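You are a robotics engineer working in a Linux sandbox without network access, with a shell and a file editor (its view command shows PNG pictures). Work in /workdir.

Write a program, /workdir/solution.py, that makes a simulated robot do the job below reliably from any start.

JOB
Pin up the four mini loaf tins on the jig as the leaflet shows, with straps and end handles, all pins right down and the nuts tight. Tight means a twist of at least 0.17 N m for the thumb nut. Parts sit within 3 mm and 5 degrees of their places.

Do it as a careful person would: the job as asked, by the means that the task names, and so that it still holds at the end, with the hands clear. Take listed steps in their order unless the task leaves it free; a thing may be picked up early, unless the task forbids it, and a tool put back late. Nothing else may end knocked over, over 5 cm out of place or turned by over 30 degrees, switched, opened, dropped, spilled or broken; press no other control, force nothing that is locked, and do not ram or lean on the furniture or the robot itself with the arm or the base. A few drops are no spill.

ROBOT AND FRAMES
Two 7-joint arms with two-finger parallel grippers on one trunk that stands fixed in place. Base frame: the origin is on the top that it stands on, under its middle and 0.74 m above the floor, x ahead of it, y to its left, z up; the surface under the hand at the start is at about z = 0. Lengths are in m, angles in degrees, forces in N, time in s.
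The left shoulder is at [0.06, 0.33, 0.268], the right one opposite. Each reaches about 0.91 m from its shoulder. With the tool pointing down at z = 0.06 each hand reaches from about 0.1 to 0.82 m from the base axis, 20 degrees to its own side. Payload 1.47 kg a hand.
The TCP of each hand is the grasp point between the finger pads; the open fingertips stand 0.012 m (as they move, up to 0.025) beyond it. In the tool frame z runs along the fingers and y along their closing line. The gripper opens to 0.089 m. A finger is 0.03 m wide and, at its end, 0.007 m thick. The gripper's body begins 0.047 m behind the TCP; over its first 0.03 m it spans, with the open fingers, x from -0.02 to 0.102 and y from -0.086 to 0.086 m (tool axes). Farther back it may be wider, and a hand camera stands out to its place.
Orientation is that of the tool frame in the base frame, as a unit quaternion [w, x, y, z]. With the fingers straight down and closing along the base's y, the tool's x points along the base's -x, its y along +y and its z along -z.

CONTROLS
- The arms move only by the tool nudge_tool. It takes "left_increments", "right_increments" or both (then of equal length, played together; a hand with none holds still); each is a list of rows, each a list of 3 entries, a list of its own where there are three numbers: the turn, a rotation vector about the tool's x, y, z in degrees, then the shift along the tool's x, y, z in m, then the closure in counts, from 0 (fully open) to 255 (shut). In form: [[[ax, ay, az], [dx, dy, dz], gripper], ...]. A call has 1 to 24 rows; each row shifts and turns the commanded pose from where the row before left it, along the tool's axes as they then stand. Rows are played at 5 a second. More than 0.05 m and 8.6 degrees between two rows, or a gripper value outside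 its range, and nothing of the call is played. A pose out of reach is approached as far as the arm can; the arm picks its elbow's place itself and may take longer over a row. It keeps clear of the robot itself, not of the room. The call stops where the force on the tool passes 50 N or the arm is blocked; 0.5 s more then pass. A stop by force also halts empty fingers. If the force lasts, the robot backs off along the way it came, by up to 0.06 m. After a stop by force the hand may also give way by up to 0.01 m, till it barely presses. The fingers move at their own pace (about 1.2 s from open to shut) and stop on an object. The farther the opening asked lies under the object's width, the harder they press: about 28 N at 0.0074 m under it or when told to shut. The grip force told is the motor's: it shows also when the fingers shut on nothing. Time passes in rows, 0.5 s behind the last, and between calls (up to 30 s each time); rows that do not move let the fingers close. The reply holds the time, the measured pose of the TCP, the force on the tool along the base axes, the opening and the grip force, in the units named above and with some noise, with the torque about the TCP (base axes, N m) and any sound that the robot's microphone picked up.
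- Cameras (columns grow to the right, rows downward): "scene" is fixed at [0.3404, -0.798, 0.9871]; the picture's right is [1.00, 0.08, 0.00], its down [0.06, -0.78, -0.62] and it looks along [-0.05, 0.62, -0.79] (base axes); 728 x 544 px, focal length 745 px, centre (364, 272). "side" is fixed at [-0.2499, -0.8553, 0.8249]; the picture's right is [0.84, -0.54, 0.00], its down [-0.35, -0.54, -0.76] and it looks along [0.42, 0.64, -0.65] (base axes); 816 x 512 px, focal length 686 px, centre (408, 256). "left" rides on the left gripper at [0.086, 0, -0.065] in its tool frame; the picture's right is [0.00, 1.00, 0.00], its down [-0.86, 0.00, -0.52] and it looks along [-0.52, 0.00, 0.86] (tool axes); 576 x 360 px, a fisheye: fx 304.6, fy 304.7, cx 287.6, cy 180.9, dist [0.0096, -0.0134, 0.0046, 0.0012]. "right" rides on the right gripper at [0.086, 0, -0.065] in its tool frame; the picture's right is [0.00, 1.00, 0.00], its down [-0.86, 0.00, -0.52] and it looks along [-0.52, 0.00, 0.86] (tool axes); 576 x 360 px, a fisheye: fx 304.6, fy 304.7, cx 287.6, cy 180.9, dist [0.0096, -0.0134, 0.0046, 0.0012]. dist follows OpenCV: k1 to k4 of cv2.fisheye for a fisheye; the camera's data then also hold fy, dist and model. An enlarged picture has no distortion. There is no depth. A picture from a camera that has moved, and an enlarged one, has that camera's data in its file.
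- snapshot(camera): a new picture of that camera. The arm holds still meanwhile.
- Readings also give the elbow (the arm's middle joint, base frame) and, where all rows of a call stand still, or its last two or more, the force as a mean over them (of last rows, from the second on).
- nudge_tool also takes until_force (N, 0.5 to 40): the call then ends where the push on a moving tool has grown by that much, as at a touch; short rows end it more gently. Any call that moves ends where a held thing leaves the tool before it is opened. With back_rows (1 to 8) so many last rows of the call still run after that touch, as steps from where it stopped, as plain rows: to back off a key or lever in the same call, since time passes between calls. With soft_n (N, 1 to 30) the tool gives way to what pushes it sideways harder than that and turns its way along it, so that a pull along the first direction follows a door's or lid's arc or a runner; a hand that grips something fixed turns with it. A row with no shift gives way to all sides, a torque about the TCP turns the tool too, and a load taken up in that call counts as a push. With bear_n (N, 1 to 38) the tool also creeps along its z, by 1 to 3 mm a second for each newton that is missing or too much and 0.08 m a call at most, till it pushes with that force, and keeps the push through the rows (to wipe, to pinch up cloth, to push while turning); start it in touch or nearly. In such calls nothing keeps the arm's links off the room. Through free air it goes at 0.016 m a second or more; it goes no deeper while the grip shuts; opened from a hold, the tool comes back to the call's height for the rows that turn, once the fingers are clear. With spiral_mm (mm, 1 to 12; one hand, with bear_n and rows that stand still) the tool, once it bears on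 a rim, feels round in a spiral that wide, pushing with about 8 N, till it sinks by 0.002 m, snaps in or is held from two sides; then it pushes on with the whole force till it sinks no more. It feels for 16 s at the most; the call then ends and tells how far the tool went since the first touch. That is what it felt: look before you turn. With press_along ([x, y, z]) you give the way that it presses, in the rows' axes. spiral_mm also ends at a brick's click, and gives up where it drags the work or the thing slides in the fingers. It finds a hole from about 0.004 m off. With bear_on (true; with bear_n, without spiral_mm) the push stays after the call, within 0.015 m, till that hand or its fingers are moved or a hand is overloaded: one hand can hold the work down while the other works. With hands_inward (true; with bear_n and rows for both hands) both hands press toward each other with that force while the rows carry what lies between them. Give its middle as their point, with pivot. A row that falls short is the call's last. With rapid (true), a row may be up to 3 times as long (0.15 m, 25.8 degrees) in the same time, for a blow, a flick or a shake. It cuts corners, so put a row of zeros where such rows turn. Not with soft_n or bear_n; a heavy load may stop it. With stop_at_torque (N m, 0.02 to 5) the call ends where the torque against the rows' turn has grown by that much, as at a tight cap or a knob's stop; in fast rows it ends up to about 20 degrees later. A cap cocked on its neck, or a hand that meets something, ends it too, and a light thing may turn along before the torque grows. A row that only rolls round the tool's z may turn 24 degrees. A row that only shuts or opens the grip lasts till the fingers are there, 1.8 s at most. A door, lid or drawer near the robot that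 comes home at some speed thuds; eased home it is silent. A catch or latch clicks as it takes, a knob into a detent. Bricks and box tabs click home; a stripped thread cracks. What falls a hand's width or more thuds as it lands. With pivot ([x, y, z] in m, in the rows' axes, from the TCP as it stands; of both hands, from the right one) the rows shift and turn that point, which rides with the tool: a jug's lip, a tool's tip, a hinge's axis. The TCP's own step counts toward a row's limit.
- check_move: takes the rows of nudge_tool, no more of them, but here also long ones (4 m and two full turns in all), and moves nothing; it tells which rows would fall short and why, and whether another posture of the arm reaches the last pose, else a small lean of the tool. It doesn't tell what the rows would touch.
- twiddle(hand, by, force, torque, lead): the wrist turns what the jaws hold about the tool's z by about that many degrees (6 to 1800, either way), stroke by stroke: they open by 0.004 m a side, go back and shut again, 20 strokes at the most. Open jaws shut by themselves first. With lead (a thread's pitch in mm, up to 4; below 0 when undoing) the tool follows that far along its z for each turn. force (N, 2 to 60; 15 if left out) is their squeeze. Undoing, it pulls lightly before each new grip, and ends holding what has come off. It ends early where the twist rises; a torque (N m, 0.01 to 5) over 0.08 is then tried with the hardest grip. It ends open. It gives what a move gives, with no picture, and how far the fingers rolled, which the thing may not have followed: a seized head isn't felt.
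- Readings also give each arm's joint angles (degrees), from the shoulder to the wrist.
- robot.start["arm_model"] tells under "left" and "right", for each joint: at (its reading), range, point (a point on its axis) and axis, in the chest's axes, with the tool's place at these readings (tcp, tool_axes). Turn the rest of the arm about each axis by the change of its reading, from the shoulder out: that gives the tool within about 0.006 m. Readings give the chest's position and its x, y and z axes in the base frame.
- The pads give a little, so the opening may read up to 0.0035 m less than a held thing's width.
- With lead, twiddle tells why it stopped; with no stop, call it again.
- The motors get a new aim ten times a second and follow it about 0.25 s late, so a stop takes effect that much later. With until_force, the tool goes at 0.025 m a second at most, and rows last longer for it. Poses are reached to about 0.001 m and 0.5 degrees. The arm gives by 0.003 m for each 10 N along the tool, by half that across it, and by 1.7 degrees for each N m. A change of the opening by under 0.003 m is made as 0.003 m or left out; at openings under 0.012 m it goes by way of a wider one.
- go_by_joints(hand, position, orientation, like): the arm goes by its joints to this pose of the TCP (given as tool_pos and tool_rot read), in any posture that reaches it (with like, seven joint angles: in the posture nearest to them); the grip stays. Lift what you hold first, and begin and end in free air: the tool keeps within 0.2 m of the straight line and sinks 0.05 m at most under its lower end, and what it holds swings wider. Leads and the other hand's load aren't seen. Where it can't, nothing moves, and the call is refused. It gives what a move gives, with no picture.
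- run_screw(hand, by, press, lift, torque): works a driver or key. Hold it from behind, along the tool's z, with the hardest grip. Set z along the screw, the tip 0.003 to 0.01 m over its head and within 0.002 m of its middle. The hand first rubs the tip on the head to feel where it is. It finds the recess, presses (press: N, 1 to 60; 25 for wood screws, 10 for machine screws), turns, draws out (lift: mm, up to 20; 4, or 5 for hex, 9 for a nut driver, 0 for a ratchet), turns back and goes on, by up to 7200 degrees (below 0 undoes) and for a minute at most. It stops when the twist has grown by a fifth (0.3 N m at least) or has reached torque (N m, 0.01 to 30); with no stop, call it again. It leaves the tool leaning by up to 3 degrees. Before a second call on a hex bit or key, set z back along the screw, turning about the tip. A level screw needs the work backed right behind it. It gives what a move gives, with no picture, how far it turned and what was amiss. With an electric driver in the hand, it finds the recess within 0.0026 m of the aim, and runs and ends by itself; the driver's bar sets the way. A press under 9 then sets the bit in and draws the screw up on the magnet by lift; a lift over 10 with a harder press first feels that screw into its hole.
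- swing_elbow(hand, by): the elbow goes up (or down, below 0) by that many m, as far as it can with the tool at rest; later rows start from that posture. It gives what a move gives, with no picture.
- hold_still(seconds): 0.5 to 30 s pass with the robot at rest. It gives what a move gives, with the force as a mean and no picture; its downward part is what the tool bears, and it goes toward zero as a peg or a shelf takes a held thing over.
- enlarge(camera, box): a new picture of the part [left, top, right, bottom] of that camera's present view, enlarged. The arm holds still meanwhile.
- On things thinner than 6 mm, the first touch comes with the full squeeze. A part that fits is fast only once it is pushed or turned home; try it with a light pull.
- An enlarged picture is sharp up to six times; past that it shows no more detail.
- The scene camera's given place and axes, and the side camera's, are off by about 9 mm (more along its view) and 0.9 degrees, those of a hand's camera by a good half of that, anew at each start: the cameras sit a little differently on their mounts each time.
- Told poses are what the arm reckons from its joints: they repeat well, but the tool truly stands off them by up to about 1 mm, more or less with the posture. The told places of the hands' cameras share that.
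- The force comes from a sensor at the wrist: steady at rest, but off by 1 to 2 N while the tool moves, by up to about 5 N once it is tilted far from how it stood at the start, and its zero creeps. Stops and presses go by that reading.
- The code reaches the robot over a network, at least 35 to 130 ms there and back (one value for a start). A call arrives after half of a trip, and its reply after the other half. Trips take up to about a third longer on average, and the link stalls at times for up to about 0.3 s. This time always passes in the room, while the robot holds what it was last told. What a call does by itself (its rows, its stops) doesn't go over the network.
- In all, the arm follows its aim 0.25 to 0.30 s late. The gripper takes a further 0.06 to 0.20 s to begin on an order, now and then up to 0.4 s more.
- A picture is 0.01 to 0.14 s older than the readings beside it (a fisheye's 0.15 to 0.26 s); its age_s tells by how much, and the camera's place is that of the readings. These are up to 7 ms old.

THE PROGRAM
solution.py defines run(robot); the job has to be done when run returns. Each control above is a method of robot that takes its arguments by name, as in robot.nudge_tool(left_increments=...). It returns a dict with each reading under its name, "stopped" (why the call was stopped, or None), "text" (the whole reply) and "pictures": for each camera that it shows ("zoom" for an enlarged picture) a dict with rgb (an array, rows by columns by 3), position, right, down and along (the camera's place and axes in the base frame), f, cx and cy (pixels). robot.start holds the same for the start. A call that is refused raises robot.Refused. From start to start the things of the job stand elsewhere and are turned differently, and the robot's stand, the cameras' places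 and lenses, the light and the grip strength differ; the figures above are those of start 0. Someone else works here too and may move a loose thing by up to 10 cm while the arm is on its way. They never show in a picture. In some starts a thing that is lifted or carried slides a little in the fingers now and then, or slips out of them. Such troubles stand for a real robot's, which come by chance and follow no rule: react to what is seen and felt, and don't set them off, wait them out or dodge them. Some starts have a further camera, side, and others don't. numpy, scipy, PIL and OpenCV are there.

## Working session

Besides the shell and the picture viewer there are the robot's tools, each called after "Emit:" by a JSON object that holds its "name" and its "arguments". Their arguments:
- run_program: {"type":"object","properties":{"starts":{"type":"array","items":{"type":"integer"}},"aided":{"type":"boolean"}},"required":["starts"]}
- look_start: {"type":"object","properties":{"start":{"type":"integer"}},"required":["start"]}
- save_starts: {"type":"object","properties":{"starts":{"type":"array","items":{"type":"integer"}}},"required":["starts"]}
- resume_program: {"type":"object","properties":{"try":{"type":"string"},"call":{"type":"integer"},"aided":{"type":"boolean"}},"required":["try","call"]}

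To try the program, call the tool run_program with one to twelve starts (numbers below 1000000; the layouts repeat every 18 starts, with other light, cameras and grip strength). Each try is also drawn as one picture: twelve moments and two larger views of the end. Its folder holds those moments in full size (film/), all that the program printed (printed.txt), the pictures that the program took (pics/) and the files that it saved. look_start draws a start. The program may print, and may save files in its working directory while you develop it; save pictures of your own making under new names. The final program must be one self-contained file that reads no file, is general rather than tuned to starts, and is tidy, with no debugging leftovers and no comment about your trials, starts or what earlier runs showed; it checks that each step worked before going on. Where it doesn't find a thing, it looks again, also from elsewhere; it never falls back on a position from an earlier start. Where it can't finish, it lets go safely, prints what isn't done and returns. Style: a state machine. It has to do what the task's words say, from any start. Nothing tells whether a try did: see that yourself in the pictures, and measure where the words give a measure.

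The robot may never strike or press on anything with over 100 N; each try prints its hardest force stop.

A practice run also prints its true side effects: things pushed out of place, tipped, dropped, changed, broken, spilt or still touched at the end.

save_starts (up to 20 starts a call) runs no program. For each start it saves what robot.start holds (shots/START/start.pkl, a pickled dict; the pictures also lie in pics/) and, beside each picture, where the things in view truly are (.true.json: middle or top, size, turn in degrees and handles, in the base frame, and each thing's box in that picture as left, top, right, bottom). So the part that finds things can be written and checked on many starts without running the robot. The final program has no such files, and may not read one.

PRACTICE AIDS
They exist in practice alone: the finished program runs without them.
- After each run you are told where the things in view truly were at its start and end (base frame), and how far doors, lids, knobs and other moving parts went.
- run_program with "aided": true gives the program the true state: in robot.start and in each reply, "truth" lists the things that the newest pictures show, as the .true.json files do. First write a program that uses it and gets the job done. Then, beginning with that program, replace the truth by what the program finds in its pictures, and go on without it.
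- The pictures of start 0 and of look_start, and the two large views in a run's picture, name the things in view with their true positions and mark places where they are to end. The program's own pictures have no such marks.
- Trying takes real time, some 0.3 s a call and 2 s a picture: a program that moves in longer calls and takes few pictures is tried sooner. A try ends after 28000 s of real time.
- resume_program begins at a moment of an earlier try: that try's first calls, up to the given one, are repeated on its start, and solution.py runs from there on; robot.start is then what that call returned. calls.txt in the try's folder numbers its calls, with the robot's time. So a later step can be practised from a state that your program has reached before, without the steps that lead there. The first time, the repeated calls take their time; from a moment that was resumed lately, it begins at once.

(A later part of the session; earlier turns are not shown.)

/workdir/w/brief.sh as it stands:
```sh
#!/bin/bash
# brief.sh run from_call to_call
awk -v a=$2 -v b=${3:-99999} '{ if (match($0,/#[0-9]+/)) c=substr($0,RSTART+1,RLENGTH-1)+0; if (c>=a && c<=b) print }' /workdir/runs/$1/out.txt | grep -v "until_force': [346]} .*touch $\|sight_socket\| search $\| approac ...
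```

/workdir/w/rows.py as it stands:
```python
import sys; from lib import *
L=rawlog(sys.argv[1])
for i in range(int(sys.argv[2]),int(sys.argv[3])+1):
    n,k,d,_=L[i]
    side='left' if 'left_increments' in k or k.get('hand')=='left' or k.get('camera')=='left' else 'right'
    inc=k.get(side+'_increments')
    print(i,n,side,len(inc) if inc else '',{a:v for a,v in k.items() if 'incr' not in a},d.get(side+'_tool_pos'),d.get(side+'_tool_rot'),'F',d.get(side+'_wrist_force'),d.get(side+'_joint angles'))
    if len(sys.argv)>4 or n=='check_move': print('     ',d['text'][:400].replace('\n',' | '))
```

Emit:
{"name": "run_program", "arguments": {"starts": [150,108,145,153,161,149]}}

```text
start 150: the program ran to its end; ended at 374 s after 259 calls; force stops 2, the hardest at 50 N; side effects: none; picture: runs/026_start150/film.png
truly, at the start (base frame, m): mini loaf tin middle [0.165, 0.496, 0.021], turned -89.0 degrees; mini loaf tin middle [0.099, 0.616, 0.021], turned 91.0 degrees; mini loaf tin middle [0.36, 0.532, 0.021], turned -65.0 degrees; mini loaf tin middle [0.29, 0.657, 0.021], turned 128.0 degrees; flat strap middle [0.414, 0.252, 0.015], turned -90.0 degrees; flat strap middle [0.466, 0.25, 0.015], turned -90.0 degrees; tack pin middle [0.195, -0.005, 0.025], turned -90.0 degrees; tack pin middle [0.195, -0.05, 0.025], turned -90.0 degrees; tack pin middle [0.238, -0.005, 0.025], turned -90.0 degrees; tack pin middle [0.238, -0.05, 0.025], turned -90.0 degrees; tack pin middle [0.281, -0.005, 0.025], turned -90.0 degrees; tack pin middle [0.281, -0.05, 0.025], turned -90.0 degrees; tack pin middle [0.324, -0.005, 0.025], turned -90.0 degrees; tack pin middle [0.324, -0.05, 0.025], turned -90.0 degrees; end handle middle [0.489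, -0.017, 0.009], turned -98.0 degrees; end handle middle [0.45, -0.115, 0.009], turned -104.0 degrees
truly, at the end (base frame, m): mini loaf tin middle [0.299, 0.29, 0.039], turned -90.0 degrees; mini loaf tin middle [0.299, 0.212, 0.039], turned 90.0 degrees; mini loaf tin middle [0.3, 0.134, 0.039], turned -90.0 degrees; mini loaf tin middle [0.299, 0.368, 0.039], turned 90.0 degrees; flat strap middle [0.414, 0.252, 0.015], turned -90.0 degrees; flat strap middle [0.466, 0.25, 0.015], turned -90.0 degrees; tack pin middle [0.195, -0.005, 0.025], turned -90.0 degrees; tack pin middle [0.195, -0.05, 0.025], turned -90.0 degrees; tack pin middle [0.238, -0.005, 0.025], turned -90.0 degrees; tack pin middle [0.238, -0.05, 0.025], turned -90.0 degrees; tack pin middle [0.281, -0.005, 0.025], turned -90.0 degrees; tack pin middle [0.281, -0.05, 0.025], turned -90.0 degrees; tack pin middle [0.324, -0.005, 0.025], turned -90.0 degrees; tack pin middle [0.324, -0.05, 0.025], turned -90.0 degrees; end handle middle [0.489, -0.017, 0.009], turned -98.0 degrees; end handle middle [0.45, -0.115, 0.009], turned -104.0 degrees
  96.6 #63 recover !!!!!!!! forced tip
 183.2 #122 recover !!!!!!!! forced tip
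 238.2 #161 recover !!!!!!!! the left arm did not get there (stopped in row 1 (left hand): the force on the tool passed its limit at 50 N (the readings are from after the stop); the commanded pose is now the measured one)
 270.2 #184 recover !!!!!!!! the left arm did not get there (stopped in row 4 (left hand): the held thing left the tool; the commanded pose is now the measured one)
 296.5 #203 recover !!!!!!!! the left arm did not get there (stopped in row 1 (left hand): the force on the tool passed its limit at 50 N (the readings are from after the stop); the commanded pose is now the measured one)
 328.1 #227 recover !!!!!!!! the tin lay where it could not be gripped
END t 374.3

start 108: the program ran to its end; ended at 397 s after 254 calls; force stops 0; side effects: none; picture: runs/026_start108/film.png
truly, at the start (base frame, m): mini loaf tin middle [0.055, 0.139, 0.021], turned -73.0 degrees; mini loaf tin middle [0.237, 0.362, 0.021], turned 168.0 degrees; mini loaf tin middle [0.317, 0.203, 0.021], turned -100.0 degrees; mini loaf tin middle [0.407, 0.342, 0.021], turned 24.0 degrees; flat strap middle [0.418, -0.05, 0.015], turned -90.0 degrees; flat strap middle [0.466, -0.05, 0.015], turned -90.0 degrees; tack pin middle [0.195, -0.305, 0.025], turned -90.0 degrees; tack pin middle [0.195, -0.35, 0.025], turned -90.0 degrees; tack pin middle [0.238, -0.305, 0.025], turned -90.0 degrees; tack pin middle [0.238, -0.35, 0.025], turned -90.0 degrees; tack pin middle [0.281, -0.305, 0.025], turned -90.0 degrees; tack pin middle [0.281, -0.35, 0.025], turned -90.0 degrees; tack pin middle [0.324, -0.305, 0.025], turned -90.0 degrees; tack pin middle [0.324, -0.35, 0.025], turned -90.0 degrees; end handle middle [0.418, -0.294, 0.009], turned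 -114.0 degrees; end handle middle [0.493, -0.36, 0.009], turned -90.0 degrees
truly, at the end (base frame, m): mini loaf tin middle [0.299, -0.088, 0.039], turned -90.0 degrees; mini loaf tin middle [0.299, 0.067, 0.039], turned 90.0 degrees; mini loaf tin middle [0.3, -0.167, 0.039], turned -90.0 degrees; mini loaf tin middle [0.3, -0.011, 0.039], turned -90.0 degrees; flat strap middle [0.418, -0.05, 0.015], turned -90.0 degrees; flat strap middle [0.466, -0.05, 0.015], turned -90.0 degrees; tack pin middle [0.195, -0.305, 0.025], turned -90.0 degrees; tack pin middle [0.195, -0.35, 0.025], turned -90.0 degrees; tack pin middle [0.238, -0.305, 0.025], turned -90.0 degrees; tack pin middle [0.238, -0.35, 0.025], turned -90.0 degrees; tack pin middle [0.281, -0.305, 0.025], turned -90.0 degrees; tack pin middle [0.281, -0.35, 0.025], turned -90.0 degrees; tack pin middle [0.324, -0.305, 0.025], turned -90.0 degrees; tack pin middle [0.324, -0.35, 0.025], turned -90.0 degrees; end handle middle [0.418, -0.294, 0.009], turned -114.0 degrees; end handle middle [0.493, -0.36, 0.009], turned -90.0 degrees
 122.8 #78 recover !!!!!!!! forced tip
 252.5 #167 recover !!!!!!!! forced tip
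 311.8 #207 recover !!!!!!!! the tin lay where it could not be gripped
 366.7 #232 recover !!!!!!!! the tin did not go onto its seat
 370.8 #236 recover !!!!!!!! the right arm did not get there (it fell short)
END t 397.4

start 145: the program ran to its end; ended at 544 s after 432 calls; force stops 0; side effects: none; picture: runs/026_start145/film.png
truly, at the start (base frame, m): mini loaf tin middle [0.094, 0.236, 0.021], turned 98.0 degrees; mini loaf tin middle [0.25, 0.453, 0.021], turned 32.0 degrees; mini loaf tin middle [0.381, 0.308, 0.021], turned -80.0 degrees; mini loaf tin middle [0.459, 0.402, 0.021], turned -82.0 degrees; flat strap middle [0.418, 0.05, 0.015], turned -90.0 degrees; flat strap middle [0.466, 0.05, 0.015], turned -90.0 degrees; tack pin middle [0.195, -0.205, 0.025], turned -90.0 degrees; tack pin middle [0.195, -0.25, 0.025], turned -90.0 degrees; tack pin middle [0.238, -0.205, 0.025], turned -90.0 degrees; tack pin middle [0.238, -0.25, 0.025], turned -90.0 degrees; tack pin middle [0.281, -0.205, 0.025], turned -90.0 degrees; tack pin middle [0.281, -0.25, 0.025], turned -90.0 degrees; tack pin middle [0.324, -0.205, 0.025], turned -90.0 degrees; tack pin middle [0.324, -0.25, 0.025], turned -90.0 degrees; end handle middle [0.478, -0.229, 0.009], turned -82.0 degrees; end handle middle [0.415, -0.327, 0.009], turned -101.0 degrees
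truly, at the end (base frame, m): mini loaf tin middle [0.299, 0.167, 0.039], turned -90.0 degrees; mini loaf tin middle [0.3, 0.089, 0.039], turned -89.0 degrees; mini loaf tin middle [0.3, -0.068, 0.039], turned -90.0 degrees; mini loaf tin middle [0.299, 0.011, 0.039], turned -90.0 degrees; flat strap middle [0.418, 0.05, 0.015], turned -90.0 degrees; flat strap middle [0.466, 0.05, 0.015], turned -90.0 degrees; tack pin middle [0.195, -0.205, 0.025], turned -90.0 degrees; tack pin middle [0.195, -0.25, 0.025], turned -90.0 degrees; tack pin middle [0.238, -0.205, 0.025], turned -90.0 degrees; tack pin middle [0.238, -0.25, 0.025], turned -90.0 degrees; tack pin middle [0.281, -0.205, 0.025], turned -90.0 degrees; tack pin middle [0.281, -0.25, 0.025], turned -90.0 degrees; tack pin middle [0.324, -0.205, 0.025], turned -90.0 degrees; tack pin middle [0.324, -0.25, 0.025], turned -90.0 degrees; end handle middle [0.478, -0.229, 0.009], turned -82.0 degrees; end handle middle [0.415, -0.327, 0.009], turned -101.0 degrees
 221.1 #133 recover !!!!!!!! forced tip
 254.5 #154 recover !!!!!!!! there was no way to carry the tin
 256.6 #156 recover !!!!!!!! there was no way to carry the tin
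 258.8 #158 recover !!!!!!!! there was no way to carry the tin
 269.2 #164 recover !!!!!!!! the tin had to be gripped afresh
 376.2 #230 recover !!!!!!!! the tin lay where it could not be gripped
 457.9 #350 recover !!!!!!!! the tin lay where it could not be gripped
END t 543.9

start 153: the program ran to its end; ended at 287 s after 194 calls; force stops 0; side effects: none; picture: runs/026_start153/film.png
truly, at the start (base frame, m): mini loaf tin middle [0.124, 0.64, 0.021], turned -41.0 degrees; mini loaf tin middle [0.252, 0.883, 0.021], turned -176.0 degrees; mini loaf tin middle [0.384, 0.709, 0.021], turned -77.0 degrees; mini loaf tin middle [0.393, 0.882, 0.021], turned -41.0 degrees; flat strap middle [0.418, 0.45, 0.015], turned -90.0 degrees; flat strap middle [0.466, 0.45, 0.015], turned -90.0 degrees; tack pin middle [0.195, 0.195, 0.025], turned -90.0 degrees; tack pin middle [0.195, 0.15, 0.025], turned -90.0 degrees; tack pin middle [0.238, 0.195, 0.025], turned -90.0 degrees; tack pin middle [0.238, 0.15, 0.025], turned -90.0 degrees; tack pin middle [0.281, 0.195, 0.025], turned -90.0 degrees; tack pin middle [0.281, 0.15, 0.025], turned -90.0 degrees; tack pin middle [0.324, 0.195, 0.025], turned -90.0 degrees; tack pin middle [0.324, 0.15, 0.025], turned -90.0 degrees; end handle middle [0.502, 0.18, 0.009], turned -79.0 degrees; end handle middle [0.435, 0.083, 0.009], turned -76.0 degrees
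truly, at the end (base frame, m): mini loaf tin middle [0.299, 0.333, 0.039], turned -90.0 degrees; mini loaf tin middle [0.3, 0.489, 0.039], turned 90.0 degrees; mini loaf tin middle [0.299, 0.41, 0.039], turned -90.0 degrees; mini loaf tin middle [0.299, 0.567, 0.039], turned -90.0 degrees; flat strap middle [0.418, 0.45, 0.015], turned -90.0 degrees; flat strap middle [0.466, 0.45, 0.015], turned -90.0 degrees; tack pin middle [0.195, 0.195, 0.025], turned -90.0 degrees; tack pin middle [0.195, 0.15, 0.025], turned -90.0 degrees; tack pin middle [0.238, 0.195, 0.025], turned -90.0 degrees; tack pin middle [0.238, 0.15, 0.025], turned -90.0 degrees; tack pin middle [0.281, 0.195, 0.025], turned -90.0 degrees; tack pin middle [0.281, 0.15, 0.025], turned -90.0 degrees; tack pin middle [0.324, 0.195, 0.025], turned -90.0 degrees; tack pin middle [0.324, 0.15, 0.025], turned -90.0 degrees; end handle middle [0.502, 0.18, 0.009], turned -79.0 degrees; end handle middle [0.435, 0.083, 0.009], turned -76.0 degrees
  64.7 #43 recover !!!!!!!! forced tip
 173.2 #116 recover !!!!!!!! forced tip
 244.4 #165 recover !!!!!!!! the tin lay where it could not be gripped
END t 287.2

start 161: the program ran to its end; ended at 369 s after 247 calls; force stops 0; side effects: none; picture: runs/026_start161/film.png
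truly, at the start (base frame, m): mini loaf tin middle [0.079, 0.566, 0.021], turned -122.0 degrees; mini loaf tin middle [0.21, 0.748, 0.021], turned 145.0 degrees; mini loaf tin middle [0.36, 0.627, 0.021], turned -78.0 degrees; mini loaf tin middle [0.341, 0.75, 0.021], turned 47.0 degrees; flat strap middle [0.418, 0.35, 0.015], turned -90.0 degrees; flat strap middle [0.466, 0.35, 0.015], turned -90.0 degrees; tack pin middle [0.195, 0.095, 0.025], turned -90.0 degrees; tack pin middle [0.195, 0.05, 0.025], turned -90.0 degrees; tack pin middle [0.238, 0.095, 0.025], turned -90.0 degrees; tack pin middle [0.238, 0.05, 0.025], turned -90.0 degrees; tack pin middle [0.281, 0.095, 0.025], turned -90.0 degrees; tack pin middle [0.281, 0.05, 0.025], turned -90.0 degrees; tack pin middle [0.324, 0.095, 0.025], turned -90.0 degrees; tack pin middle [0.324, 0.05, 0.025], turned -90.0 degrees; end handle middle [0.475, 0.105, 0.009], turned -97.0 degrees; end handle middle [0.309, -0.063, 0.009], turned -74.0 degrees
truly, at the end (base frame, m): mini loaf tin middle [0.3, 0.312, 0.039], turned 90.0 degrees; mini loaf tin middle [0.3, 0.467, 0.039], turned -90.0 degrees; mini loaf tin middle [0.3, 0.234, 0.039], turned -90.0 degrees; mini loaf tin middle [0.3, 0.389, 0.039], turned -90.0 degrees; flat strap middle [0.418, 0.35, 0.015], turned -90.0 degrees; flat strap middle [0.466, 0.35, 0.015], turned -90.0 degrees; tack pin middle [0.195, 0.095, 0.025], turned -90.0 degrees; tack pin middle [0.195, 0.05, 0.025], turned -90.0 degrees; tack pin middle [0.238, 0.095, 0.025], turned -90.0 degrees; tack pin middle [0.238, 0.05, 0.025], turned -90.0 degrees; tack pin middle [0.281, 0.095, 0.025], turned -90.0 degrees; tack pin middle [0.281, 0.05, 0.025], turned -90.0 degrees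; tack pin middle [0.324, 0.095, 0.025], turned -90.0 degrees; tack pin middle [0.324, 0.05, 0.025], turned -90.0 degrees; end handle middle [0.475, 0.105, 0.009], turned -97.0 degrees; end handle middle [0.309, -0.063, 0.009], turned -74.0 degrees
  82.2 #53 recover !!!!!!!! the fingers did not close on the tin
 114.8 #79 recover !!!!!!!! forced tip
 150.9 #108 recover !!!!!!!! the tin was no longer where it had been seen
 268.2 #183 recover !!!!!!!! forced tip
 314.4 #216 recover !!!!!!!! the tin was no longer where it had been seen
END t 369.5

start 149: the program ran to its end; ended at 202 s after 122 calls; force stops 0; side effects: none; picture: runs/026_start149/film.png
truly, at the start (base frame, m): mini loaf tin middle [0.185, 0.274, 0.021], turned 122.0 degrees; mini loaf tin middle [0.248, 0.408, 0.021], turned -111.0 degrees; mini loaf tin middle [0.337, 0.303, 0.021], turned -86.0 degrees; mini loaf tin middle [0.458, 0.476, 0.021], turned 62.0 degrees; flat strap middle [0.418, 0.05, 0.015], turned -90.0 degrees; flat strap middle [0.466, 0.05, 0.015], turned -90.0 degrees; tack pin middle [0.195, -0.205, 0.025], turned -90.0 degrees; tack pin middle [0.195, -0.25, 0.025], turned -90.0 degrees; tack pin middle [0.238, -0.205, 0.025], turned -90.0 degrees; tack pin middle [0.238, -0.25, 0.025], turned -90.0 degrees; tack pin middle [0.281, -0.205, 0.025], turned -90.0 degrees; tack pin middle [0.281, -0.25, 0.025], turned -90.0 degrees; tack pin middle [0.324, -0.205, 0.025], turned -90.0 degrees; tack pin middle [0.324, -0.25, 0.025], turned -90.0 degrees; end handle middle [0.478, -0.179, 0.009], turned -82.0 degrees; end handle middle [0.454, -0.315, 0.009], turned -106.0 degrees
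truly, at the end (base frame, m): mini loaf tin middle [0.299, 0.011, 0.039], turned 90.0 degrees; mini loaf tin middle [0.301, 0.167, 0.039], turned -90.0 degrees; mini loaf tin middle [0.299, -0.066, 0.039], turned -90.0 degrees; mini loaf tin middle [0.3, 0.088, 0.039], turned 90.0 degrees; flat strap middle [0.418, 0.05, 0.015], turned -90.0 degrees; flat strap middle [0.466, 0.05, 0.015], turned -90.0 degrees; tack pin middle [0.195, -0.205, 0.025], turned -90.0 degrees; tack pin middle [0.195, -0.25, 0.025], turned -90.0 degrees; tack pin middle [0.238, -0.205, 0.025], turned -90.0 degrees; tack pin middle [0.238, -0.25, 0.025], turned -90.0 degrees; tack pin middle [0.281, -0.205, 0.025], turned -90.0 degrees; tack pin middle [0.281, -0.25, 0.025], turned -90.0 degrees; tack pin middle [0.324, -0.205, 0.025], turned -90.0 degrees; tack pin middle [0.324, -0.25, 0.025], turned -90.0 degrees; end handle middle [0.478, -0.179, 0.009], turned -82.0 degrees; end handle middle [0.454, -0.315, 0.009], turned -106.0 degrees
END t 201.8
```

```bash
cd /workdir; W=200 w/brief.sh 026_start150 55 260 | grep -v "in_grip\|route"; W=200 w/brief.sh 026_start153 38 200 | grep -v "in_grip\|route"
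```

```text
  89.0 #57 carry w 0.0500 f 23.2
      FORCED TIP at [-0.0102  0.4241  0.0443]
  96.6 #63 recover !!!!!!!! forced tip
      #82 spot (-0.136 0.243 z0 l0 y1) (-0.012 0.442 z-0 l0 y21) (-0.193 0.368 z-0 l10 y4)
      #82 to_seat 72 errands [('l', 2.1), ('l', 2.1), ('l', 2.1)]
      #87 look 0.88 d [-12.2   0.1  -3.6] (-0.200 0.368 z2 l4 y2) 
      #89 look 0.92 d [-1.6 -1.9 -2.4] (-0.201 0.367 z2 l1 y2) 
 130.3 #90 grasp left part (-0.201 0.367 z2 l1 y2) facing 2 lean 1 cost 2.08 -> seat 0 0 
 137.1 #93 carry w 0.0497 f 23.2
 153.7 #101 check [0.2987, 0.2119, 0.0681]
      #103 look 0.93 d [ 0.   0.3 -0. ]  
 155.5 #103 next_step ======== 2 tin [0.    0.039]
      #103 to_seat 44 errands [('l', 1.9), ('l', 2.2), ('l', 2.5)]
      #107 look 0.91 d [2.5 2.6 3.4] (-0.010 0.442 z0 l3 y21) 
      #109 look 0.89 d [ 2.3 -4.   0.7] (-0.009 0.442 z1 l3 y20) 
      #111 look 0.87 d [-3.9  2.7 -2.5] (-0.011 0.441 z0 l3 y20) 
 169.0 #113 grasp left part (-0.011 0.441 z0 l3 y20) facing 20 lean -3 cost 1.90 -> seat 0 0 
 176.1 #116 carry w 0.0500 f 24.1
      FORCED TIP at [-0.0173  0.4594  0.0449]
 183.2 #122 recover !!!!!!!! forced tip
      #134 spot (-0.136 0.243 z0 l0 y1) (-0.023 0.477 z-2 l12 y16)
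      #134 to_seat 46 errands [('l', 2.2), ('l', 2.3), ('l', 2.7)]
      (1 no way)
      #139 look 0.90 d [3.2 3.9 2.5] (-0.133 0.246 z1 l2 y1) 
      #141 look 0.96 d [-0.3 -1.3 -0.4] (-0.133 0.246 z2 l0 y1) 
 208.2 #142 grasp left part (-0.133 0.246 z2 l0 y1) facing 1 lean -15 cost 2.19 -> seat 0 -15 
 215.1 #145 carry w 0.0500 f 23.5
      (1 no way)
 227.2 #152 check [0.2981, 0.2907, 0.0676]
      #154 look 0.90 d [ 0.1  0.1 -0. ]  
 229.0 #154 next_step ======== 3 tin [0.    0.117]
      #154 to_seat 24 errands [('l', 2.0), ('l', 2.5), ('l', 2.8)]
      #158 look 0.93 d [  3.  -10.6  -5. ] (-0.021 0.475 z0 l0 y16) 
      #160 look 0.95 d [ 0.7 -0.3  0. ] (-0.021 0.475 z0 l0 y16) 
      #161 nudge_tool {} [0.2788, 0.7245, 0.0947] F [-0.5, -1.1, 0.0] w 0.0626 row 1 (left): the force on the tool passed its limit at 50 N (the readings are from after  
 238.2 #161 recover !!!!!!!!  row 1 (left hand): the force on the tool passed its limit at 50 N (the readings are from after the stop); the commanded pose is 
      #175 spot (-0.022 0.474 z-2 l4 y16)
      #175 to_seat 12 errands [('l', 3.5), ('l', 3.7), ('l', 3.9)]
      (1 no way)
      #180 look 0.89 d [-1.  -3.1  3.2] (-0.024 0.474 z3 l2 y16) 
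 263.4 #181 grasp left part (-0.024 0.474 z3 l2 y16) facing 196 lean -14 cost 3.52 -> seat 0 -15 
      #184 nudge_tool {} [0.2763, 0.7255, 0.0991] F [0.1, 0.0, -0.6] w 0.0166 row 4 (left): the held thing left the tool 
 270.2 #184 recover !!!!!!!!  row 4 (left hand): the held thing left the tool
      #194 spot (-0.029 0.477 z-2 l4 y8)
      #194 to_seat 12 errands [('l', 3.7), ('l', 4.0), ('l', 4.3)]
      (4 no way)
      #200 look 0.86 d [-4.1 -2.7  2.5] (-0.031 0.477 z3 l1 y8) 
      #202 look 0.89 d [ 2.2  0.6 -1.5] (-0.030 0.478 z2 l0 y8) 
      #203 nudge_tool {} [0.2333, 0.7238, 0.1116] F [0.1, -1.5, -0.6] w 0.0634 row 1 (left): the force on the tool passed its limit at 50 N (the readings are from after  
 296.5 #203 recover !!!!!!!!  row 1 (left hand): the force on the tool passed its limit at 50 N (the readings are from after the stop); the commanded pose is 
      (1 no way)
      #210 spot (-0.027 0.479 z-0 l0 y8)
      #210 to_seat 0 errands []
      #218 to_lay_by 0 errands []
 301.7 #218 drag 
      #218 drags 480 errands [('l', 0.5), ('l', 0.5), ('l', 0.5)]
      #223 look 0.94 d [-1.5 -1.2 -0. ] (-0.028 0.477 z-0 l0 y7) 
 328.1 #227 recover !!!!!!!! the tin lay where it could not be gripped
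      #235 spot (-0.042 0.456 z-0 l0 y7)
      #235 to_seat 26 errands [('l', 1.7), ('l', 2.1), ('l', 2.3)]
      #240 look 0.92 d [3.7 0.3 2. ] (-0.039 0.456 z1 l1 y8) 
 344.3 #241 grasp left part (-0.039 0.456 z1 l1 y8) facing 8 lean 1 cost 1.68 -> seat 0 0 
 351.4 #244 carry w 0.0497 f 23.3
 365.8 #252 check [0.3004, 0.368, 0.0658]
      #254 look 0.96 d [0.  0.2 0. ]  
 367.6 #254 retreat 
END t 374.3
  64.7 #43 recover !!!!!!!! forced tip
      #66 spot (0.083 0.259 z-0 l0 y13) (-0.118 0.182 z0 l0 y78)
      #66 to_seat 96 errands [('l', 1.6), ('l', 1.9), ('l', 1.9)]
      #70 look 0.96 d [ 0.1  0.3 -0. ] (-0.118 0.183 z-0 l0 y78) 
  99.7 #71 grasp left part (-0.118 0.183 z-0 l0 y78) facing 78 lean -0 cost 1.58 -> seat 0 0 
 106.7 #74 carry w 0.0496 f 23.3
 118.4 #81 check [0.2981, 0.3326, 0.0645]
      #83 look 0.97 d [-0.6 -0.3 -0. ]  
 120.2 #83 next_step ======== 1 tin [ 0.    -0.039]
      #83 to_seat 66 errands [('l', 1.3), ('l', 1.9), ('l', 1.9)]
      #88 look 0.97 d [ 1.5  0.2 -0. ] (0.085 0.259 z-0 l0 y13) 
 127.7 #89 grasp left part (0.085 0.259 z-0 l0 y13) facing 13 lean 0 cost 1.28 -> seat 0 0 
 134.7 #92 carry w 0.0500 f 23.5
 148.1 #99 check [0.299, 0.4101, 0.0643]
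      #101 look 0.97 d [-0.6 -0.9 -0. ]  
 149.9 #101 next_step ======== 2 tin [0.    0.039]
      #101 to_seat 36 errands [('l', 1.7), ('l', 2.5), ('l', 2.6)]
      #106 look 0.98 d [1.1 0.9 0. ] (0.094 0.432 z0 l0 y49) 
 158.1 #107 grasp left part (0.094 0.432 z0 l0 y49) facing 49 lean -0 cost 1.67 -> seat 0 0 
 165.3 #110 carry w 0.0496 f 24.0
      FORCED TIP at [0.088  0.449  0.0444]
 173.2 #116 recover !!!!!!!! forced tip
      #128 spot (-0.047 0.433 z-0 l0 y-266) (0.080 0.480 z-0 l0 y2)
      #128 to_seat 16 errands [('l', 2.5), ('l', 2.6), ('l', 2.7)]
      (2 no way)
      #132 look 0.90 d [-0.   0.6 -0. ] (-0.047 0.434 z-0 l0 y-266) 
 196.4 #133 grasp left part (-0.047 0.434 z-0 l0 y-266) facing 94 lean 15 cost 2.67 -> seat 0 15 
 203.6 #136 carry w 0.0500 f 23.8
 218.9 #144 check [0.3016, 0.4891, 0.0652]
      #146 look 0.94 d [ 0.1  0.1 -0. ]  
 220.7 #146 next_step ======== 3 tin [0.    0.117]
      #146 to_seat 0 errands []
      #155 to_lay_by 0 errands []
 226.8 #156 drag 
      #156 drags 480 errands [('l', 0.5), ('l', 0.5), ('l', 0.5)]
      #161 look 0.97 d [ 0.6 -0.  -0. ] (0.081 0.480 z-0 l0 y2) 
 244.4 #165 recover !!!!!!!! the tin lay where it could not be gripped
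      #173 spot (0.068 0.457 z-0 l0 y2)
      #173 to_seat 30 errands [('l', 1.4), ('l', 1.9), ('l', 2.1)]
      #177 look 0.98 d [ 0.3  0.2 -0. ] (0.069 0.457 z-0 l0 y2) 
 258.6 #178 grasp left part (0.069 0.457 z-0 l0 y2) facing 2 lean 0 cost 1.44 -> seat 0 0 
 265.8 #181 carry w 0.0496 f 23.3
 279.0 #188 check [0.2989, 0.5671, 0.0645]
      #190 look 0.98 d [-0.3  0.5 -0. ]  
 280.8 #190 retreat 
END t 287.2
```

```bash
cd /workdir && W=200 w/brief.sh 026_start108 70 260 | grep -v "route"; W=200 w/brief.sh 026_start145 125 440 | grep -v "in_grip\|route"
```

```text
 115.1 #72 carry w 0.0500 f 23.1
      FORCED TIP at [-0.0811  0.4156  0.0444]
 122.8 #78 recover !!!!!!!! forced tip
      #89 spot (-0.245 0.190 z-0 l0 y17) (0.107 0.393 z-0 l0 y-246) (-0.095 0.416 z-0 l0 y-261)
      #89 to_seat 129 errands [('r', 1.5), ('r', 1.9), ('r', 2.1)]
      (27 no way)
      #106 look 0.97 d [-0.6 -1.3 -0. ] (-0.245 0.189 z-0 l0 y17) 
 160.3 #107 grasp right part (-0.245 0.189 z-0 l0 y17) facing 17 lean -15 cost 3.06 -> seat 0 -15 
 167.5 #110 carry w 0.0504 f 23.8
      #113 in_grip 0.81 d [ 0.8 -0.1  0.3] [ 0.  -0.5 -0. ] 
 181.5 #117 check [0.3194, -0.088, 0.0655]
      #119 look 0.96 d [-0.6  0.7 -0. ]  
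 183.4 #119 next_step ======== 2 tin [0.    0.039]
      #119 to_seat 69 errands [('l', 1.8), ('l', 1.8), ('l', 2.4)]
      (20 no way)
      #129 look 0.96 d [ 0.6 -0.2 -0. ] (0.107 0.393 z-0 l0 y-246) 
 200.8 #130 grasp right part (0.107 0.393 z-0 l0 y-246) facing 114 lean 30 cost 3.58 -> seat 0 30 
 208.0 #133 carry w 0.0504 f 23.9
      #137 in_grip 0.97 d [ 0.3 -0.1 -0.3] [ 0.1 -0.6 -0.2] 
 224.2 #141 check [0.2949, -0.0102, 0.0662]
      #143 look 0.91 d [-0.1  0.5  0. ]  
 226.1 #143 next_step ======== 3 tin [0.    0.117]
      #143 to_seat 25 errands [('r', 2.7), ('r', 3.3), ('r', 3.3)]
      (9 no way)
      #157 look 0.94 d [-0.1 -0.4 -0. ] (-0.095 0.416 z-0 l0 y-261) 
 235.4 #158 grasp right part (-0.095 0.416 z-0 l0 y-261) facing 99 lean 30 cost 4.19 -> seat 0 30 
 243.2 #161 carry w 0.0504 f 23.9
      FORCED TIP at [-0.1125  0.4219  0.0443]
 252.5 #167 recover !!!!!!!! forced tip
      #176 spot (-0.120 0.425 z-0 l0 y79)
      #176 to_seat 3 errands [('r', 5.9), ('r', 6.3), ('r', 7.0)]
      (29 no way)
      #183 to_lay_by 2 errands [('r', 8.7), ('r', 9.0)]
      (2 no way)
 262.4 #185 drag 
      #185 drags 960 errands [('r', 1.6), ('r', 1.6), ('r', 1.6)]
      (24 no way)
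      #203 look 0.98 d [ 0.   0.1 -0. ] (-0.120 0.425 z-0 l0 y79) 
 311.8 #207 recover !!!!!!!! the tin lay where it could not be gripped
      #215 spot (-0.069 0.427 z-0 l0 y73)
      #215 to_seat 21 errands [('r', 2.3), ('r', 3.0), ('r', 3.1)]
      #219 look 0.94 d [-0.3 -0.4 -0. ] (-0.070 0.427 z-0 l0 y73) 
 327.0 #220 grasp right part (-0.070 0.427 z-0 l0 y73) facing 73 lean 15 cost 2.32 -> seat 0 15 
 334.0 #223 carry w 0.0500 f 24.0
      #227 in_grip 0.97 d [ 0.4 -0.1 -0.2] [ 0.  -0.3 -0. ] 
      #232 nudge_tool {'bear_n': 8, 'spiral_mm': 3.5} [0.3022, 0.0665, 0.0701] F [13.1, 1.9, 7.8] w 0.0491 None ['the right tool went since the first touch:[-0.0002, -0.001, -0.0009]']
 366.7 #232 recover !!!!!!!! the tin did not go onto its seat
 368.6 #234 carry w 0.0491 f 21.4
 370.8 #236 recover !!!!!!!! the right arm did not get there (it fell short)
 372.6 #238 carry w 0.0491 f 21.5
      #241 in_grip 0.94 d [ 0.7  0.  -4.6] [ 0.  -0.7  2. ] 
      #243 in_grip 0.97 d [-0.1  0.  -0.1] [0.  0.1 0. ] 
 384.8 #247 check [0.302, 0.0673, 0.0703]
      #249 look 0.95 d [-0.1 -0.2 -0. ]  
 386.6 #249 retreat 
END t 397.4
 213.0 #127 carry w 0.0504 f 28.1
      FORCED TIP at [-0.0678  0.4035  0.0443]
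 221.1 #133 recover !!!!!!!! forced tip
      (1 no way)
      #145 spot (-0.094 0.389 z-0 l0 y86) (-0.205 0.186 z-0 l0 y8)
      #145 to_seat 34 errands [('l', 2.7), ('l', 3.3), ('r', 3.3)]
      (3 no way)
      #150 look 0.93 d [-0.3  0.6 -0. ] (-0.094 0.390 z-0 l0 y87) 
 246.0 #151 grasp left part (-0.094 0.390 z-0 l0 y87) facing 87 lean 0 cost 3.79 -> seat 0 0 
 254.5 #154 carry w 0.0501 f 27.7
      (4 no way)
 256.6 #156 carry w 0.0501 f 26.9
      (4 no way)
 258.8 #158 carry w 0.0501 f 27.1
      (4 no way)
 260.9 #160 carry w 0.0501 f 27.0
 262.8 #162 lay_by 
 269.2 #164 recover !!!!!!!! the tin had to be gripped afresh
      #173 spot (-0.094 0.390 z0 l0 y86) (-0.205 0.186 z-0 l0 y8)
      #173 to_seat 34 errands [('r', 3.3), ('r', 4.0), ('l', 4.0)]
      (10 no way)
      #188 look 0.92 d [-0.5  0.3 -0. ] (-0.094 0.390 z-0 l0 y87) 
 307.0 #189 grasp right part (-0.094 0.390 z-0 l0 y87) facing 87 lean 30 cost 4.54 -> seat 0 30 
 315.3 #192 carry w 0.0504 f 27.0
      (1 no way)
 330.2 #201 check [0.317, 0.0892, 0.0733]
      #203 look 0.89 d [ 0.5 -0.4 -0. ]  
 332.2 #203 next_step ======== 3 tin [0.    0.117]
      #203 to_seat 2 errands [('r', 6.1), ('l', 8.9)]
      (2 no way)
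      #214 to_lay_by 1 errands []
 339.8 #214 drag 
      #214 drags 960 errands [('r', 2.1), ('r', 2.3), ('r', 2.5)]
      (5 no way)
      #226 look 0.93 d [-1.3  0.5  0. ] (-0.206 0.187 z-0 l0 y8) 
 376.2 #230 recover !!!!!!!! the tin lay where it could not be gripped
      (1 no way)
      #239 spot (-0.242 0.139 z0 l0 y11)
      #239 to_seat 44 errands [('r', 2.4), ('r', 2.6), ('r', 2.6)]
      (40 no way)
      #283 to_lay_by 42 errands [('r', 5.9), ('r', 6.4), ('r', 6.6)]
      (29 no way)
 420.4 #310 drag 
      #310 drags 960 errands [('r', 0.8), ('r', 0.9), ('r', 0.9)]
      (39 no way)
      #346 look 0.96 d [-0.2  0.4 -0. ] (-0.242 0.139 z-0 l0 y11) 
      #349 nudge_tool {'bear_n': 5} [-0.0071, 0.1511, 0.0698] F [2.3, 1.9, 6.1] w 0.0 None ["right hand out of reach, approached as far as the arm can:row 14 (row 14: the arm would meet the robot's bo
 457.9 #350 recover !!!!!!!! the tin lay where it could not be gripped
      (3 no way)
      #362 spot (-0.276 0.107 z-0 l0 y12)
      #362 to_seat 52 errands [('r', 1.2), ('r', 1.4), ('r', 1.8)]
      (36 no way)
      #411 look 0.92 d [-0.2 -0.5 -0. ] (-0.276 0.107 z-0 l0 y12) 
 507.2 #412 grasp right part (-0.276 0.107 z-0 l0 y12) facing 192 lean -30 cost 2.74 -> seat 0 -30 
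 514.4 #415 carry w 0.0507 f 27.5
      (2 no way)
 532.0 #425 check [0.3049, 0.1673, 0.064]
      #427 look 0.95 d [-0.4  0.5 -0. ]  
 533.9 #427 retreat 
END t 543.9
```

```bash
cd /workdir && W=200 w/brief.sh 025_start145 0 175 | grep -v "in_grip"; sed -n '/#203 next_step/,/#230 recover/p' runs/026_start145/out.txt | cut -c1-200; sed -n '/#151 grasp/,/#156 carry/p' runs/026_start145/out.txt | cut -c1-200
```

```text
   0.0 #0 find_jig 
  15.2 #6 calibrate 
      #24 calibrate_hand ('left', array([0.3001, 0.0501, 0.    ]), np.float64(0.1))
      #45 calibrate_hand ('right', array([0.2996, 0.0503, 0.    ]), np.float64(-0.01))
  76.4 #45 next_step ======== 0 tin [ 0.    -0.117]
      #49 spot (0.081 0.259 z-0 l0 y10) (0.159 0.354 z-0 l0 y7) (-0.049 0.405 z-0 l0 y-238)
      #49 to_seat 154 errands [('l', 1.7), ('l', 2.2), ('l', 2.3)]
      #55 look 0.97 d [ 1.1 -1.5  0. ]  
  99.0 #56 grasp left part (0.082 0.258 z0 l0 y10) facing 10 lean -0 cost 1.66 -> seat 0 0 
 105.3 #59 carry w 0.0501 f 26.5
      route [(0.146, 0.266, 0.05), (0.146, 0.206, 0.025), (0.146, -0.117, 0.025), (0.146, -0.117, 0.066), (-0.0, -0.117, 0.066), (-0.0, -0.117, 0.066)]
 120.7 #67 check [0.3, -0.0671, 0.0638]
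      #69 look 0.96 d [-0.7  0.1 -0. ]  
 122.6 #69 next_step ======== 1 tin [ 0.    -0.039]
      #69 to_seat 96 errands [('l', 1.8), ('l', 2.5), ('l', 2.5)]
      #73 look 0.97 d [ 1.5 -1.5 -0. ]  
 129.3 #74 grasp left part (0.160 0.352 z-0 l0 y8) facing 8 lean -0 cost 1.84 -> seat 0 0 
 135.6 #77 carry w 0.0495 f 27.2
      route [(0.146, 0.3, 0.05), (0.146, 0.24, 0.025), (0.146, -0.039, 0.025), (0.146, -0.039, 0.066), (-0.0, -0.039, 0.066), (-0.0, -0.039, 0.066)]
 152.1 #86 check [0.3003, 0.0109, 0.0705]
      #88 look 0.96 d [-0.6 -0.2 -0. ]  
 154.0 #88 next_step ======== 2 tin [0.    0.039]
      #88 to_seat 44 errands [('l', 2.2), ('l', 2.4), ('l', 2.6)]
      #92 look 0.94 d [-0.5 -1.7  0. ]  
 161.2 #93 grasp left part (-0.050 0.404 z0 l0 y-238) facing 122 lean -0 cost 2.20 -> seat 0 0 
 167.3 #96 carry w 0.0501 f 27.6
      route [(0.146, 0.3, 0.05), (0.146, 0.24, 0.025), (0.146, 0.039, 0.025), (0.146, 0.039, 0.066), (0.0, 0.039, 0.066), (0.0, 0.039, 0.066)]
      #98 nudge_tool {} [0.4344, 0.3571, 0.0959] F [0.1, 0.0, 0.3] w 0.0333 row 16 (left): the held thing left the tool 
 171.2 #98 recover !!!!!!!!  row 16 (left hand): the held thing left the tool
      #117 spot (0.105 0.323 z-0 l0 y26)
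      #117 to_seat 60 errands [('l', 1.3), ('l', 1.9), ('l', 1.9)]
      #121 look 0.94 d [ 0.   0.2 -0. ] (0.105 0.323 z-0 l0 y26) 
 202.2 #122 grasp left part (0.105 0.323 z-0 l0 y26) facing 26 lean 0 cost 1.28 -> seat 0 0 
 209.7 #125 carry w 0.0501 f 27.3
      route [(0.146, 0.3, 0.05), (0.146, 0.24, 0.025), (0.146, 0.039, 0.025), (0.146, 0.039, 0.066), (0.0, 0.039, 0.066), (0.0, 0.039, 0.066)]
 223.7 #132 check [0.2999, 0.089, 0.0638]
      #134 look 0.96 d [-0.6 -0.2 -0. ]  
 225.6 #134 next_step ======== 3 tin [0.    0.117]
      #144 spot 
      #148 spot (-0.204 0.186 z-0 l0 y8)
      #148 to_seat 2 errands [('r', 6.0), ('l', 8.8)]
      (2 no way)
      #163 to_lay_by 1 errands []
 254.4 #163 drag 
      #163 drags 960 errands [('r', 2.1), ('r', 2.3), ('r', 2.5)]
      (2 no way)
      #172 look 0.95 d [-1.  -0.4 -0. ] (-0.205 0.185 z-0 l0 y8) 
 332.2 #203 next_step ======== 3 tin [0.    0.117]
 332.2 #203 approach 
      #203 to_seat 2 errands [('r', 6.1), ('l', 8.9)]
         no way (arm) way_in r [0.12 0.24 0.05] f188 l30
         no way (room) way_in l [0.12 0.24 0.05] f188 l30
      #214 to_lay_by 1 errands []
 339.8 #214 drag 
      #214 drags 960 errands [('r', 2.1), ('r', 2.3), ('r', 2.5)]
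         no way (arm) way_in r [0.13 0.24 0.07] f60 l40
         no way (arm) way_in r [0.14 0.24 0.07] f180 l40
         no way (arm) way_in r [0.13 0.25 0.07] f-60 l-20
         no way (arm) way_in r [0.13 0.25 0.07] f270 l-20
         no way (arm) way_in r [0.13 0.24 0.07] f90 l40
      #226 look 0.93 d [-1.3  0.5  0. ] (-0.206 0.187 z-0 l0 y8) 
 376.2 #230 recover !!!!!!!! the tin lay where it could not be gripped
 246.0 #151 grasp left part (-0.094 0.390 z-0 l0 y87) facing 87 lean 0 cost 3.79 -> seat 0 0 
 254.5 #154 carry w 0.0501 f 27.7
         no way (room) carry l [0.32 0.09 0.11] f-0 l-0
         no way (room) carry l [0.32 0.09 0.11] f-0 l-0
         no way (room) carry l [0.32 0.09 0.11] f-0 l-0
 254.5 #154 recover !!!!!!!! there was no way to carry the tin
 256.6 #156 carry w 0.0501 f 26.9
```

```bash
cd /workdir && W=200 w/brief.sh 025_start145 420 600 | grep -v "route"; python3 w/rows.py 026_start150 158 161; python3 w/rows.py 026_start145 204 213 1 | cut -c1-330
```

```text
      #423 spot (0.124 -0.299 z-0 l90 y2)
      #423 to_seat 3 errands [('l', 5.1), ('l', 5.3), ('r', 6.6)]
      (2 no way)
      #427 look 0.72 d [ 1.8  0.  -0. ] (0.126 -0.299 z-0 l90 y2) 
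 661.4 #428 grasp left part (0.126 -0.299 z-0 l90 y2) facing 2 lean 55 cost 5.09 -> seat 45 -35 
 667.1 #431 carry w 0.0132 f 28.1
      (2 no way)
      #434 in_grip 0.40 d [-5.1  0.6  2.7] [-0.5  8.4 -0. ] 
 672.6 #434 recover !!!!!!!! the pin was not made out between the fingers
 675.6 #436 carry w 0.0132 f 27.7
      #439 in_grip 0.31 d [9.1 1.3 0.5] [ 0.6 -2.5 -0. ] 
 677.5 #439 recover !!!!!!!! the pin was not made out between the fingers
 680.7 #441 carry w 0.0132 f 27.2
      #444 in_grip 0.31 d [8.4 1.3 0.5] [ 2.6 -4.  -0.1] 
 682.6 #444 recover !!!!!!!! the pin was not made out between the fingers
 685.7 #446 carry w 0.0132 f 27.8
 691.3 #448 lay_by 
 695.8 #450 recover !!!!!!!! the pin had to be gripped afresh
      #460 spot (0.124 -0.299 z-0 l90 y2)
      #460 to_seat 2 errands [('r', 6.6)]
      (3 no way)
      #466 look 0.65 d [-19.5  -1.    0. ] (0.132 -0.299 z-0 l90 y-179) 
 718.1 #466 recover !!!!!!!! the pin lay otherwise than it had seemed
      #471 nudge_tool {} [0.3614, -0.25, 0.1565] F [-0.3, 1.0, -0.5] w 0.024 None ["right hand out of reach, approached as far as the arm can:row 2 (row 2: the arm would meet the robot's body; short b
 723.6 #471 recover !!!!!!!! the right arm did not get there (out of reach)
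      #482 spot (0.124 -0.299 z-0 l90 y3)
      #482 to_seat 2 errands []
      (4 no way)
      #491 to_lay_by 26 errands [('l', 0.7), ('l', 0.7), ('l', 0.8)]
      #496 look 0.64 d [ 0.2 -0.2  0. ] (0.124 -0.299 z0 l90 y1) 
 750.8 #497 grasp left part (0.124 -0.299 z0 l90 y1) facing 1 lean 0 cost 0.67 -> LAYBY [0.11 0.39 0.01] 90 -0 
 756.3 #500 carry w 0.0132 f 27.7
      #502 nudge_tool {} [0.4119, 0.3378, 0.0796] F [0.8, -0.5, 0.3] w 0.0 row 21 (left): the held thing left the tool 
 761.3 #502 recover !!!!!!!!  row 21 (left hand): the held thing left the tool
      #511 spot (0.090 0.213 z-0 l90 y-102)
      #511 to_seat 2 errands [('l', 4.3), ('l', 5.2)]
      (11 no way)
      #521 to_lay_by 7 errands [('l', 1.0), ('l', 1.7), ('l', 3.3)]
      #525 look 0.87 d [-0.5 -0.1 -0. ] (0.090 0.213 z-0 l90 y-103) 
 782.2 #526 grasp left part (0.090 0.213 z-0 l90 y-103) facing 77 lean -0 cost 0.95 -> LAYBY [0.11 0.39 0.01] -90 -0 
 787.8 #529 carry w 0.0135 f 27.7
 793.5 #531 lay_by 
 798.2 #533 recover !!!!!!!! the pin had to be gripped afresh
      #540 spot (0.111 0.376 z-0 l90 y90)
      #540 to_seat 4 errands [('l', 3.4), ('r', 3.8), ('l', 4.7)]
      (2 no way)
      #544 look 0.86 d [-0.   0.4 -0. ] (0.111 0.377 z-0 l90 y90) 
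 814.4 #545 grasp left part (0.111 0.377 z-0 l90 y90) facing 90 lean 55 cost 3.45 -> seat 45 -35 
 820.1 #548 carry w 0.0132 f 28.0
      (2 no way)
      #551 in_grip 0.83 d [-0.2 -0.   0.2] [-0.   0.9  0. ] 
 832.3 #555 check [0.3472, 0.182, 0.0916]
      #560 touch_top -0.0
 841.0 #560 next_step ======== 14 end handle [ 0.    -0.176]
      #564 spot (0.178 -0.280 z-0 l0 y-171) (0.116 -0.374 z-0 l0 y-190)
      #564 to_seat 22 errands [('r', 0.9), ('r', 1.0), ('r', 1.5)]
      #570 look 0.98 d [-0.3 -0.4 -0. ]  
 859.6 #571 grasp right part (0.179 -0.281 z-0 l0 y-172) facing 8 lean 0 cost 0.92 -> seat -0 0 
 865.1 #574 carry w 0.0024 f 24.8
      #577 in_grip 0.84 d [-0.3  0.1  0.7] [-0.1 -0.1 -0.3] 
 878.3 #582 check [0.2989, -0.143, 0.0932]
      #584 look 0.67 d [-0.2 -0.3 -0. ]  
 880.0 #584 next_step ======== 15 end handle [0.    0.176]
      #584 to_seat 12 errands [('r', 2.7), ('r', 3.3), ('r', 3.3)]
      #589 look 0.90 d [-1.  -0.6 -0. ]  
 886.5 #590 grasp right part (0.116 -0.375 z-0 l0 y-190) facing -10 lean -0 cost 2.71 -> seat 180 0 
 891.6 #593 carry w 0.0024 f 24.5
      #598 in_grip 0.64 d [0.1 0.1 0.4] [-0.  -0.1 -0.3] 
158 enlarge left  {'camera': 'left', 'box': [170, 36, 415, 280]} None None F None None
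159 nudge_tool left 4 {} [0.2778, 0.7241, 0.1156] [-0.003, 0.991, 0.137, 0.0] F [0.1, -5.8, 1.1] [-37.1, 5.8, -24.1, 130.8, 3.1, 43.7, -47.5]
160 enlarge left  {'camera': 'left', 'box': [169, 35, 411, 278]} None None F None None
161 nudge_tool left 1 {} [0.2788, 0.7245, 0.0947] [-0.01, 0.99, 0.137, -0.001] F [-0.5, -1.1, 0.0] [-36.9, 8.4, -23.9, 132.1, 4.1, 39.5, -47.9]
204 check_move right 8 {} None None F None None
      right hand would fall short: row 5, 6, 7, 8 (row 5: the arm would meet the other arm; short by 0.015 m and 12.0 degrees; no clear posture reaches the last pose from here)
205 nudge_tool right 24 {} [0.3182, -0.4641, 0.3814] [0.011, 0.943, -0.329, 0.036] F [-0.1, -0.5, 0.1] [10.9, -43.6, -22.4, 125.4, -17.3, 92.0, 31.1]
      t: 338.3 | left_tool_pos: [0.3812, 0.2998, 0.5998] | left_tool_rot: [-0.001, 1.0, 0.001, -0.002] | left_wrist_force: [-0.2, 0.0, -0.1] | left_moment: [0.01, -0.03, -0.01] | left_width: 0.0888 | left_grip_force: 0.1 | left_joint angles: [-8.4, -2.4, 12.7, 51.2, 0.7, 131.3, 4.9] | left_elbow: [0.1, 0.3239, 0.563] | right_too
206 nudge_tool right 4 {} [0.3093, -0.5705, 0.4207] [0.0, 0.923, -0.384, 0.0] F [0.2, 0.0, 0.3] [10.9, -31.1, -36.4, 106.3, -18.1, 99.2, 20.8]
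      t: 339.8 | left_tool_pos: [0.3811, 0.2998, 0.5998] | left_tool_rot: [-0.001, 1.0, 0.001, -0.001] | left_wrist_force: [-0.3, -0.1, 0.0] | left_moment: [0.03, -0.06, -0.01] | left_width: 0.0888 | left_grip_force: 0.0 | left_joint angles: [-8.4, -2.4, 12.7, 51.2, 0.7, 131.3, 4.9] | left_elbow: [0.1, 0.3239, 0.563] | right_too
207 check_move left 6 {} None None F None None
      every row is in reach
208 check_move left 6 {} None None F None None
      every row is in reach
209 check_move left 6 {} None None F None None
      every row is in reach
210 check_move left 6 {} None None F None None
      every row is in reach
211 check_move left 6 {} None None F None None
      every row is in reach
212 check_move left 6 {} None None F None None
      every row is in reach
213 check_move left 6 {} None None F None None
      every row is in reach
```

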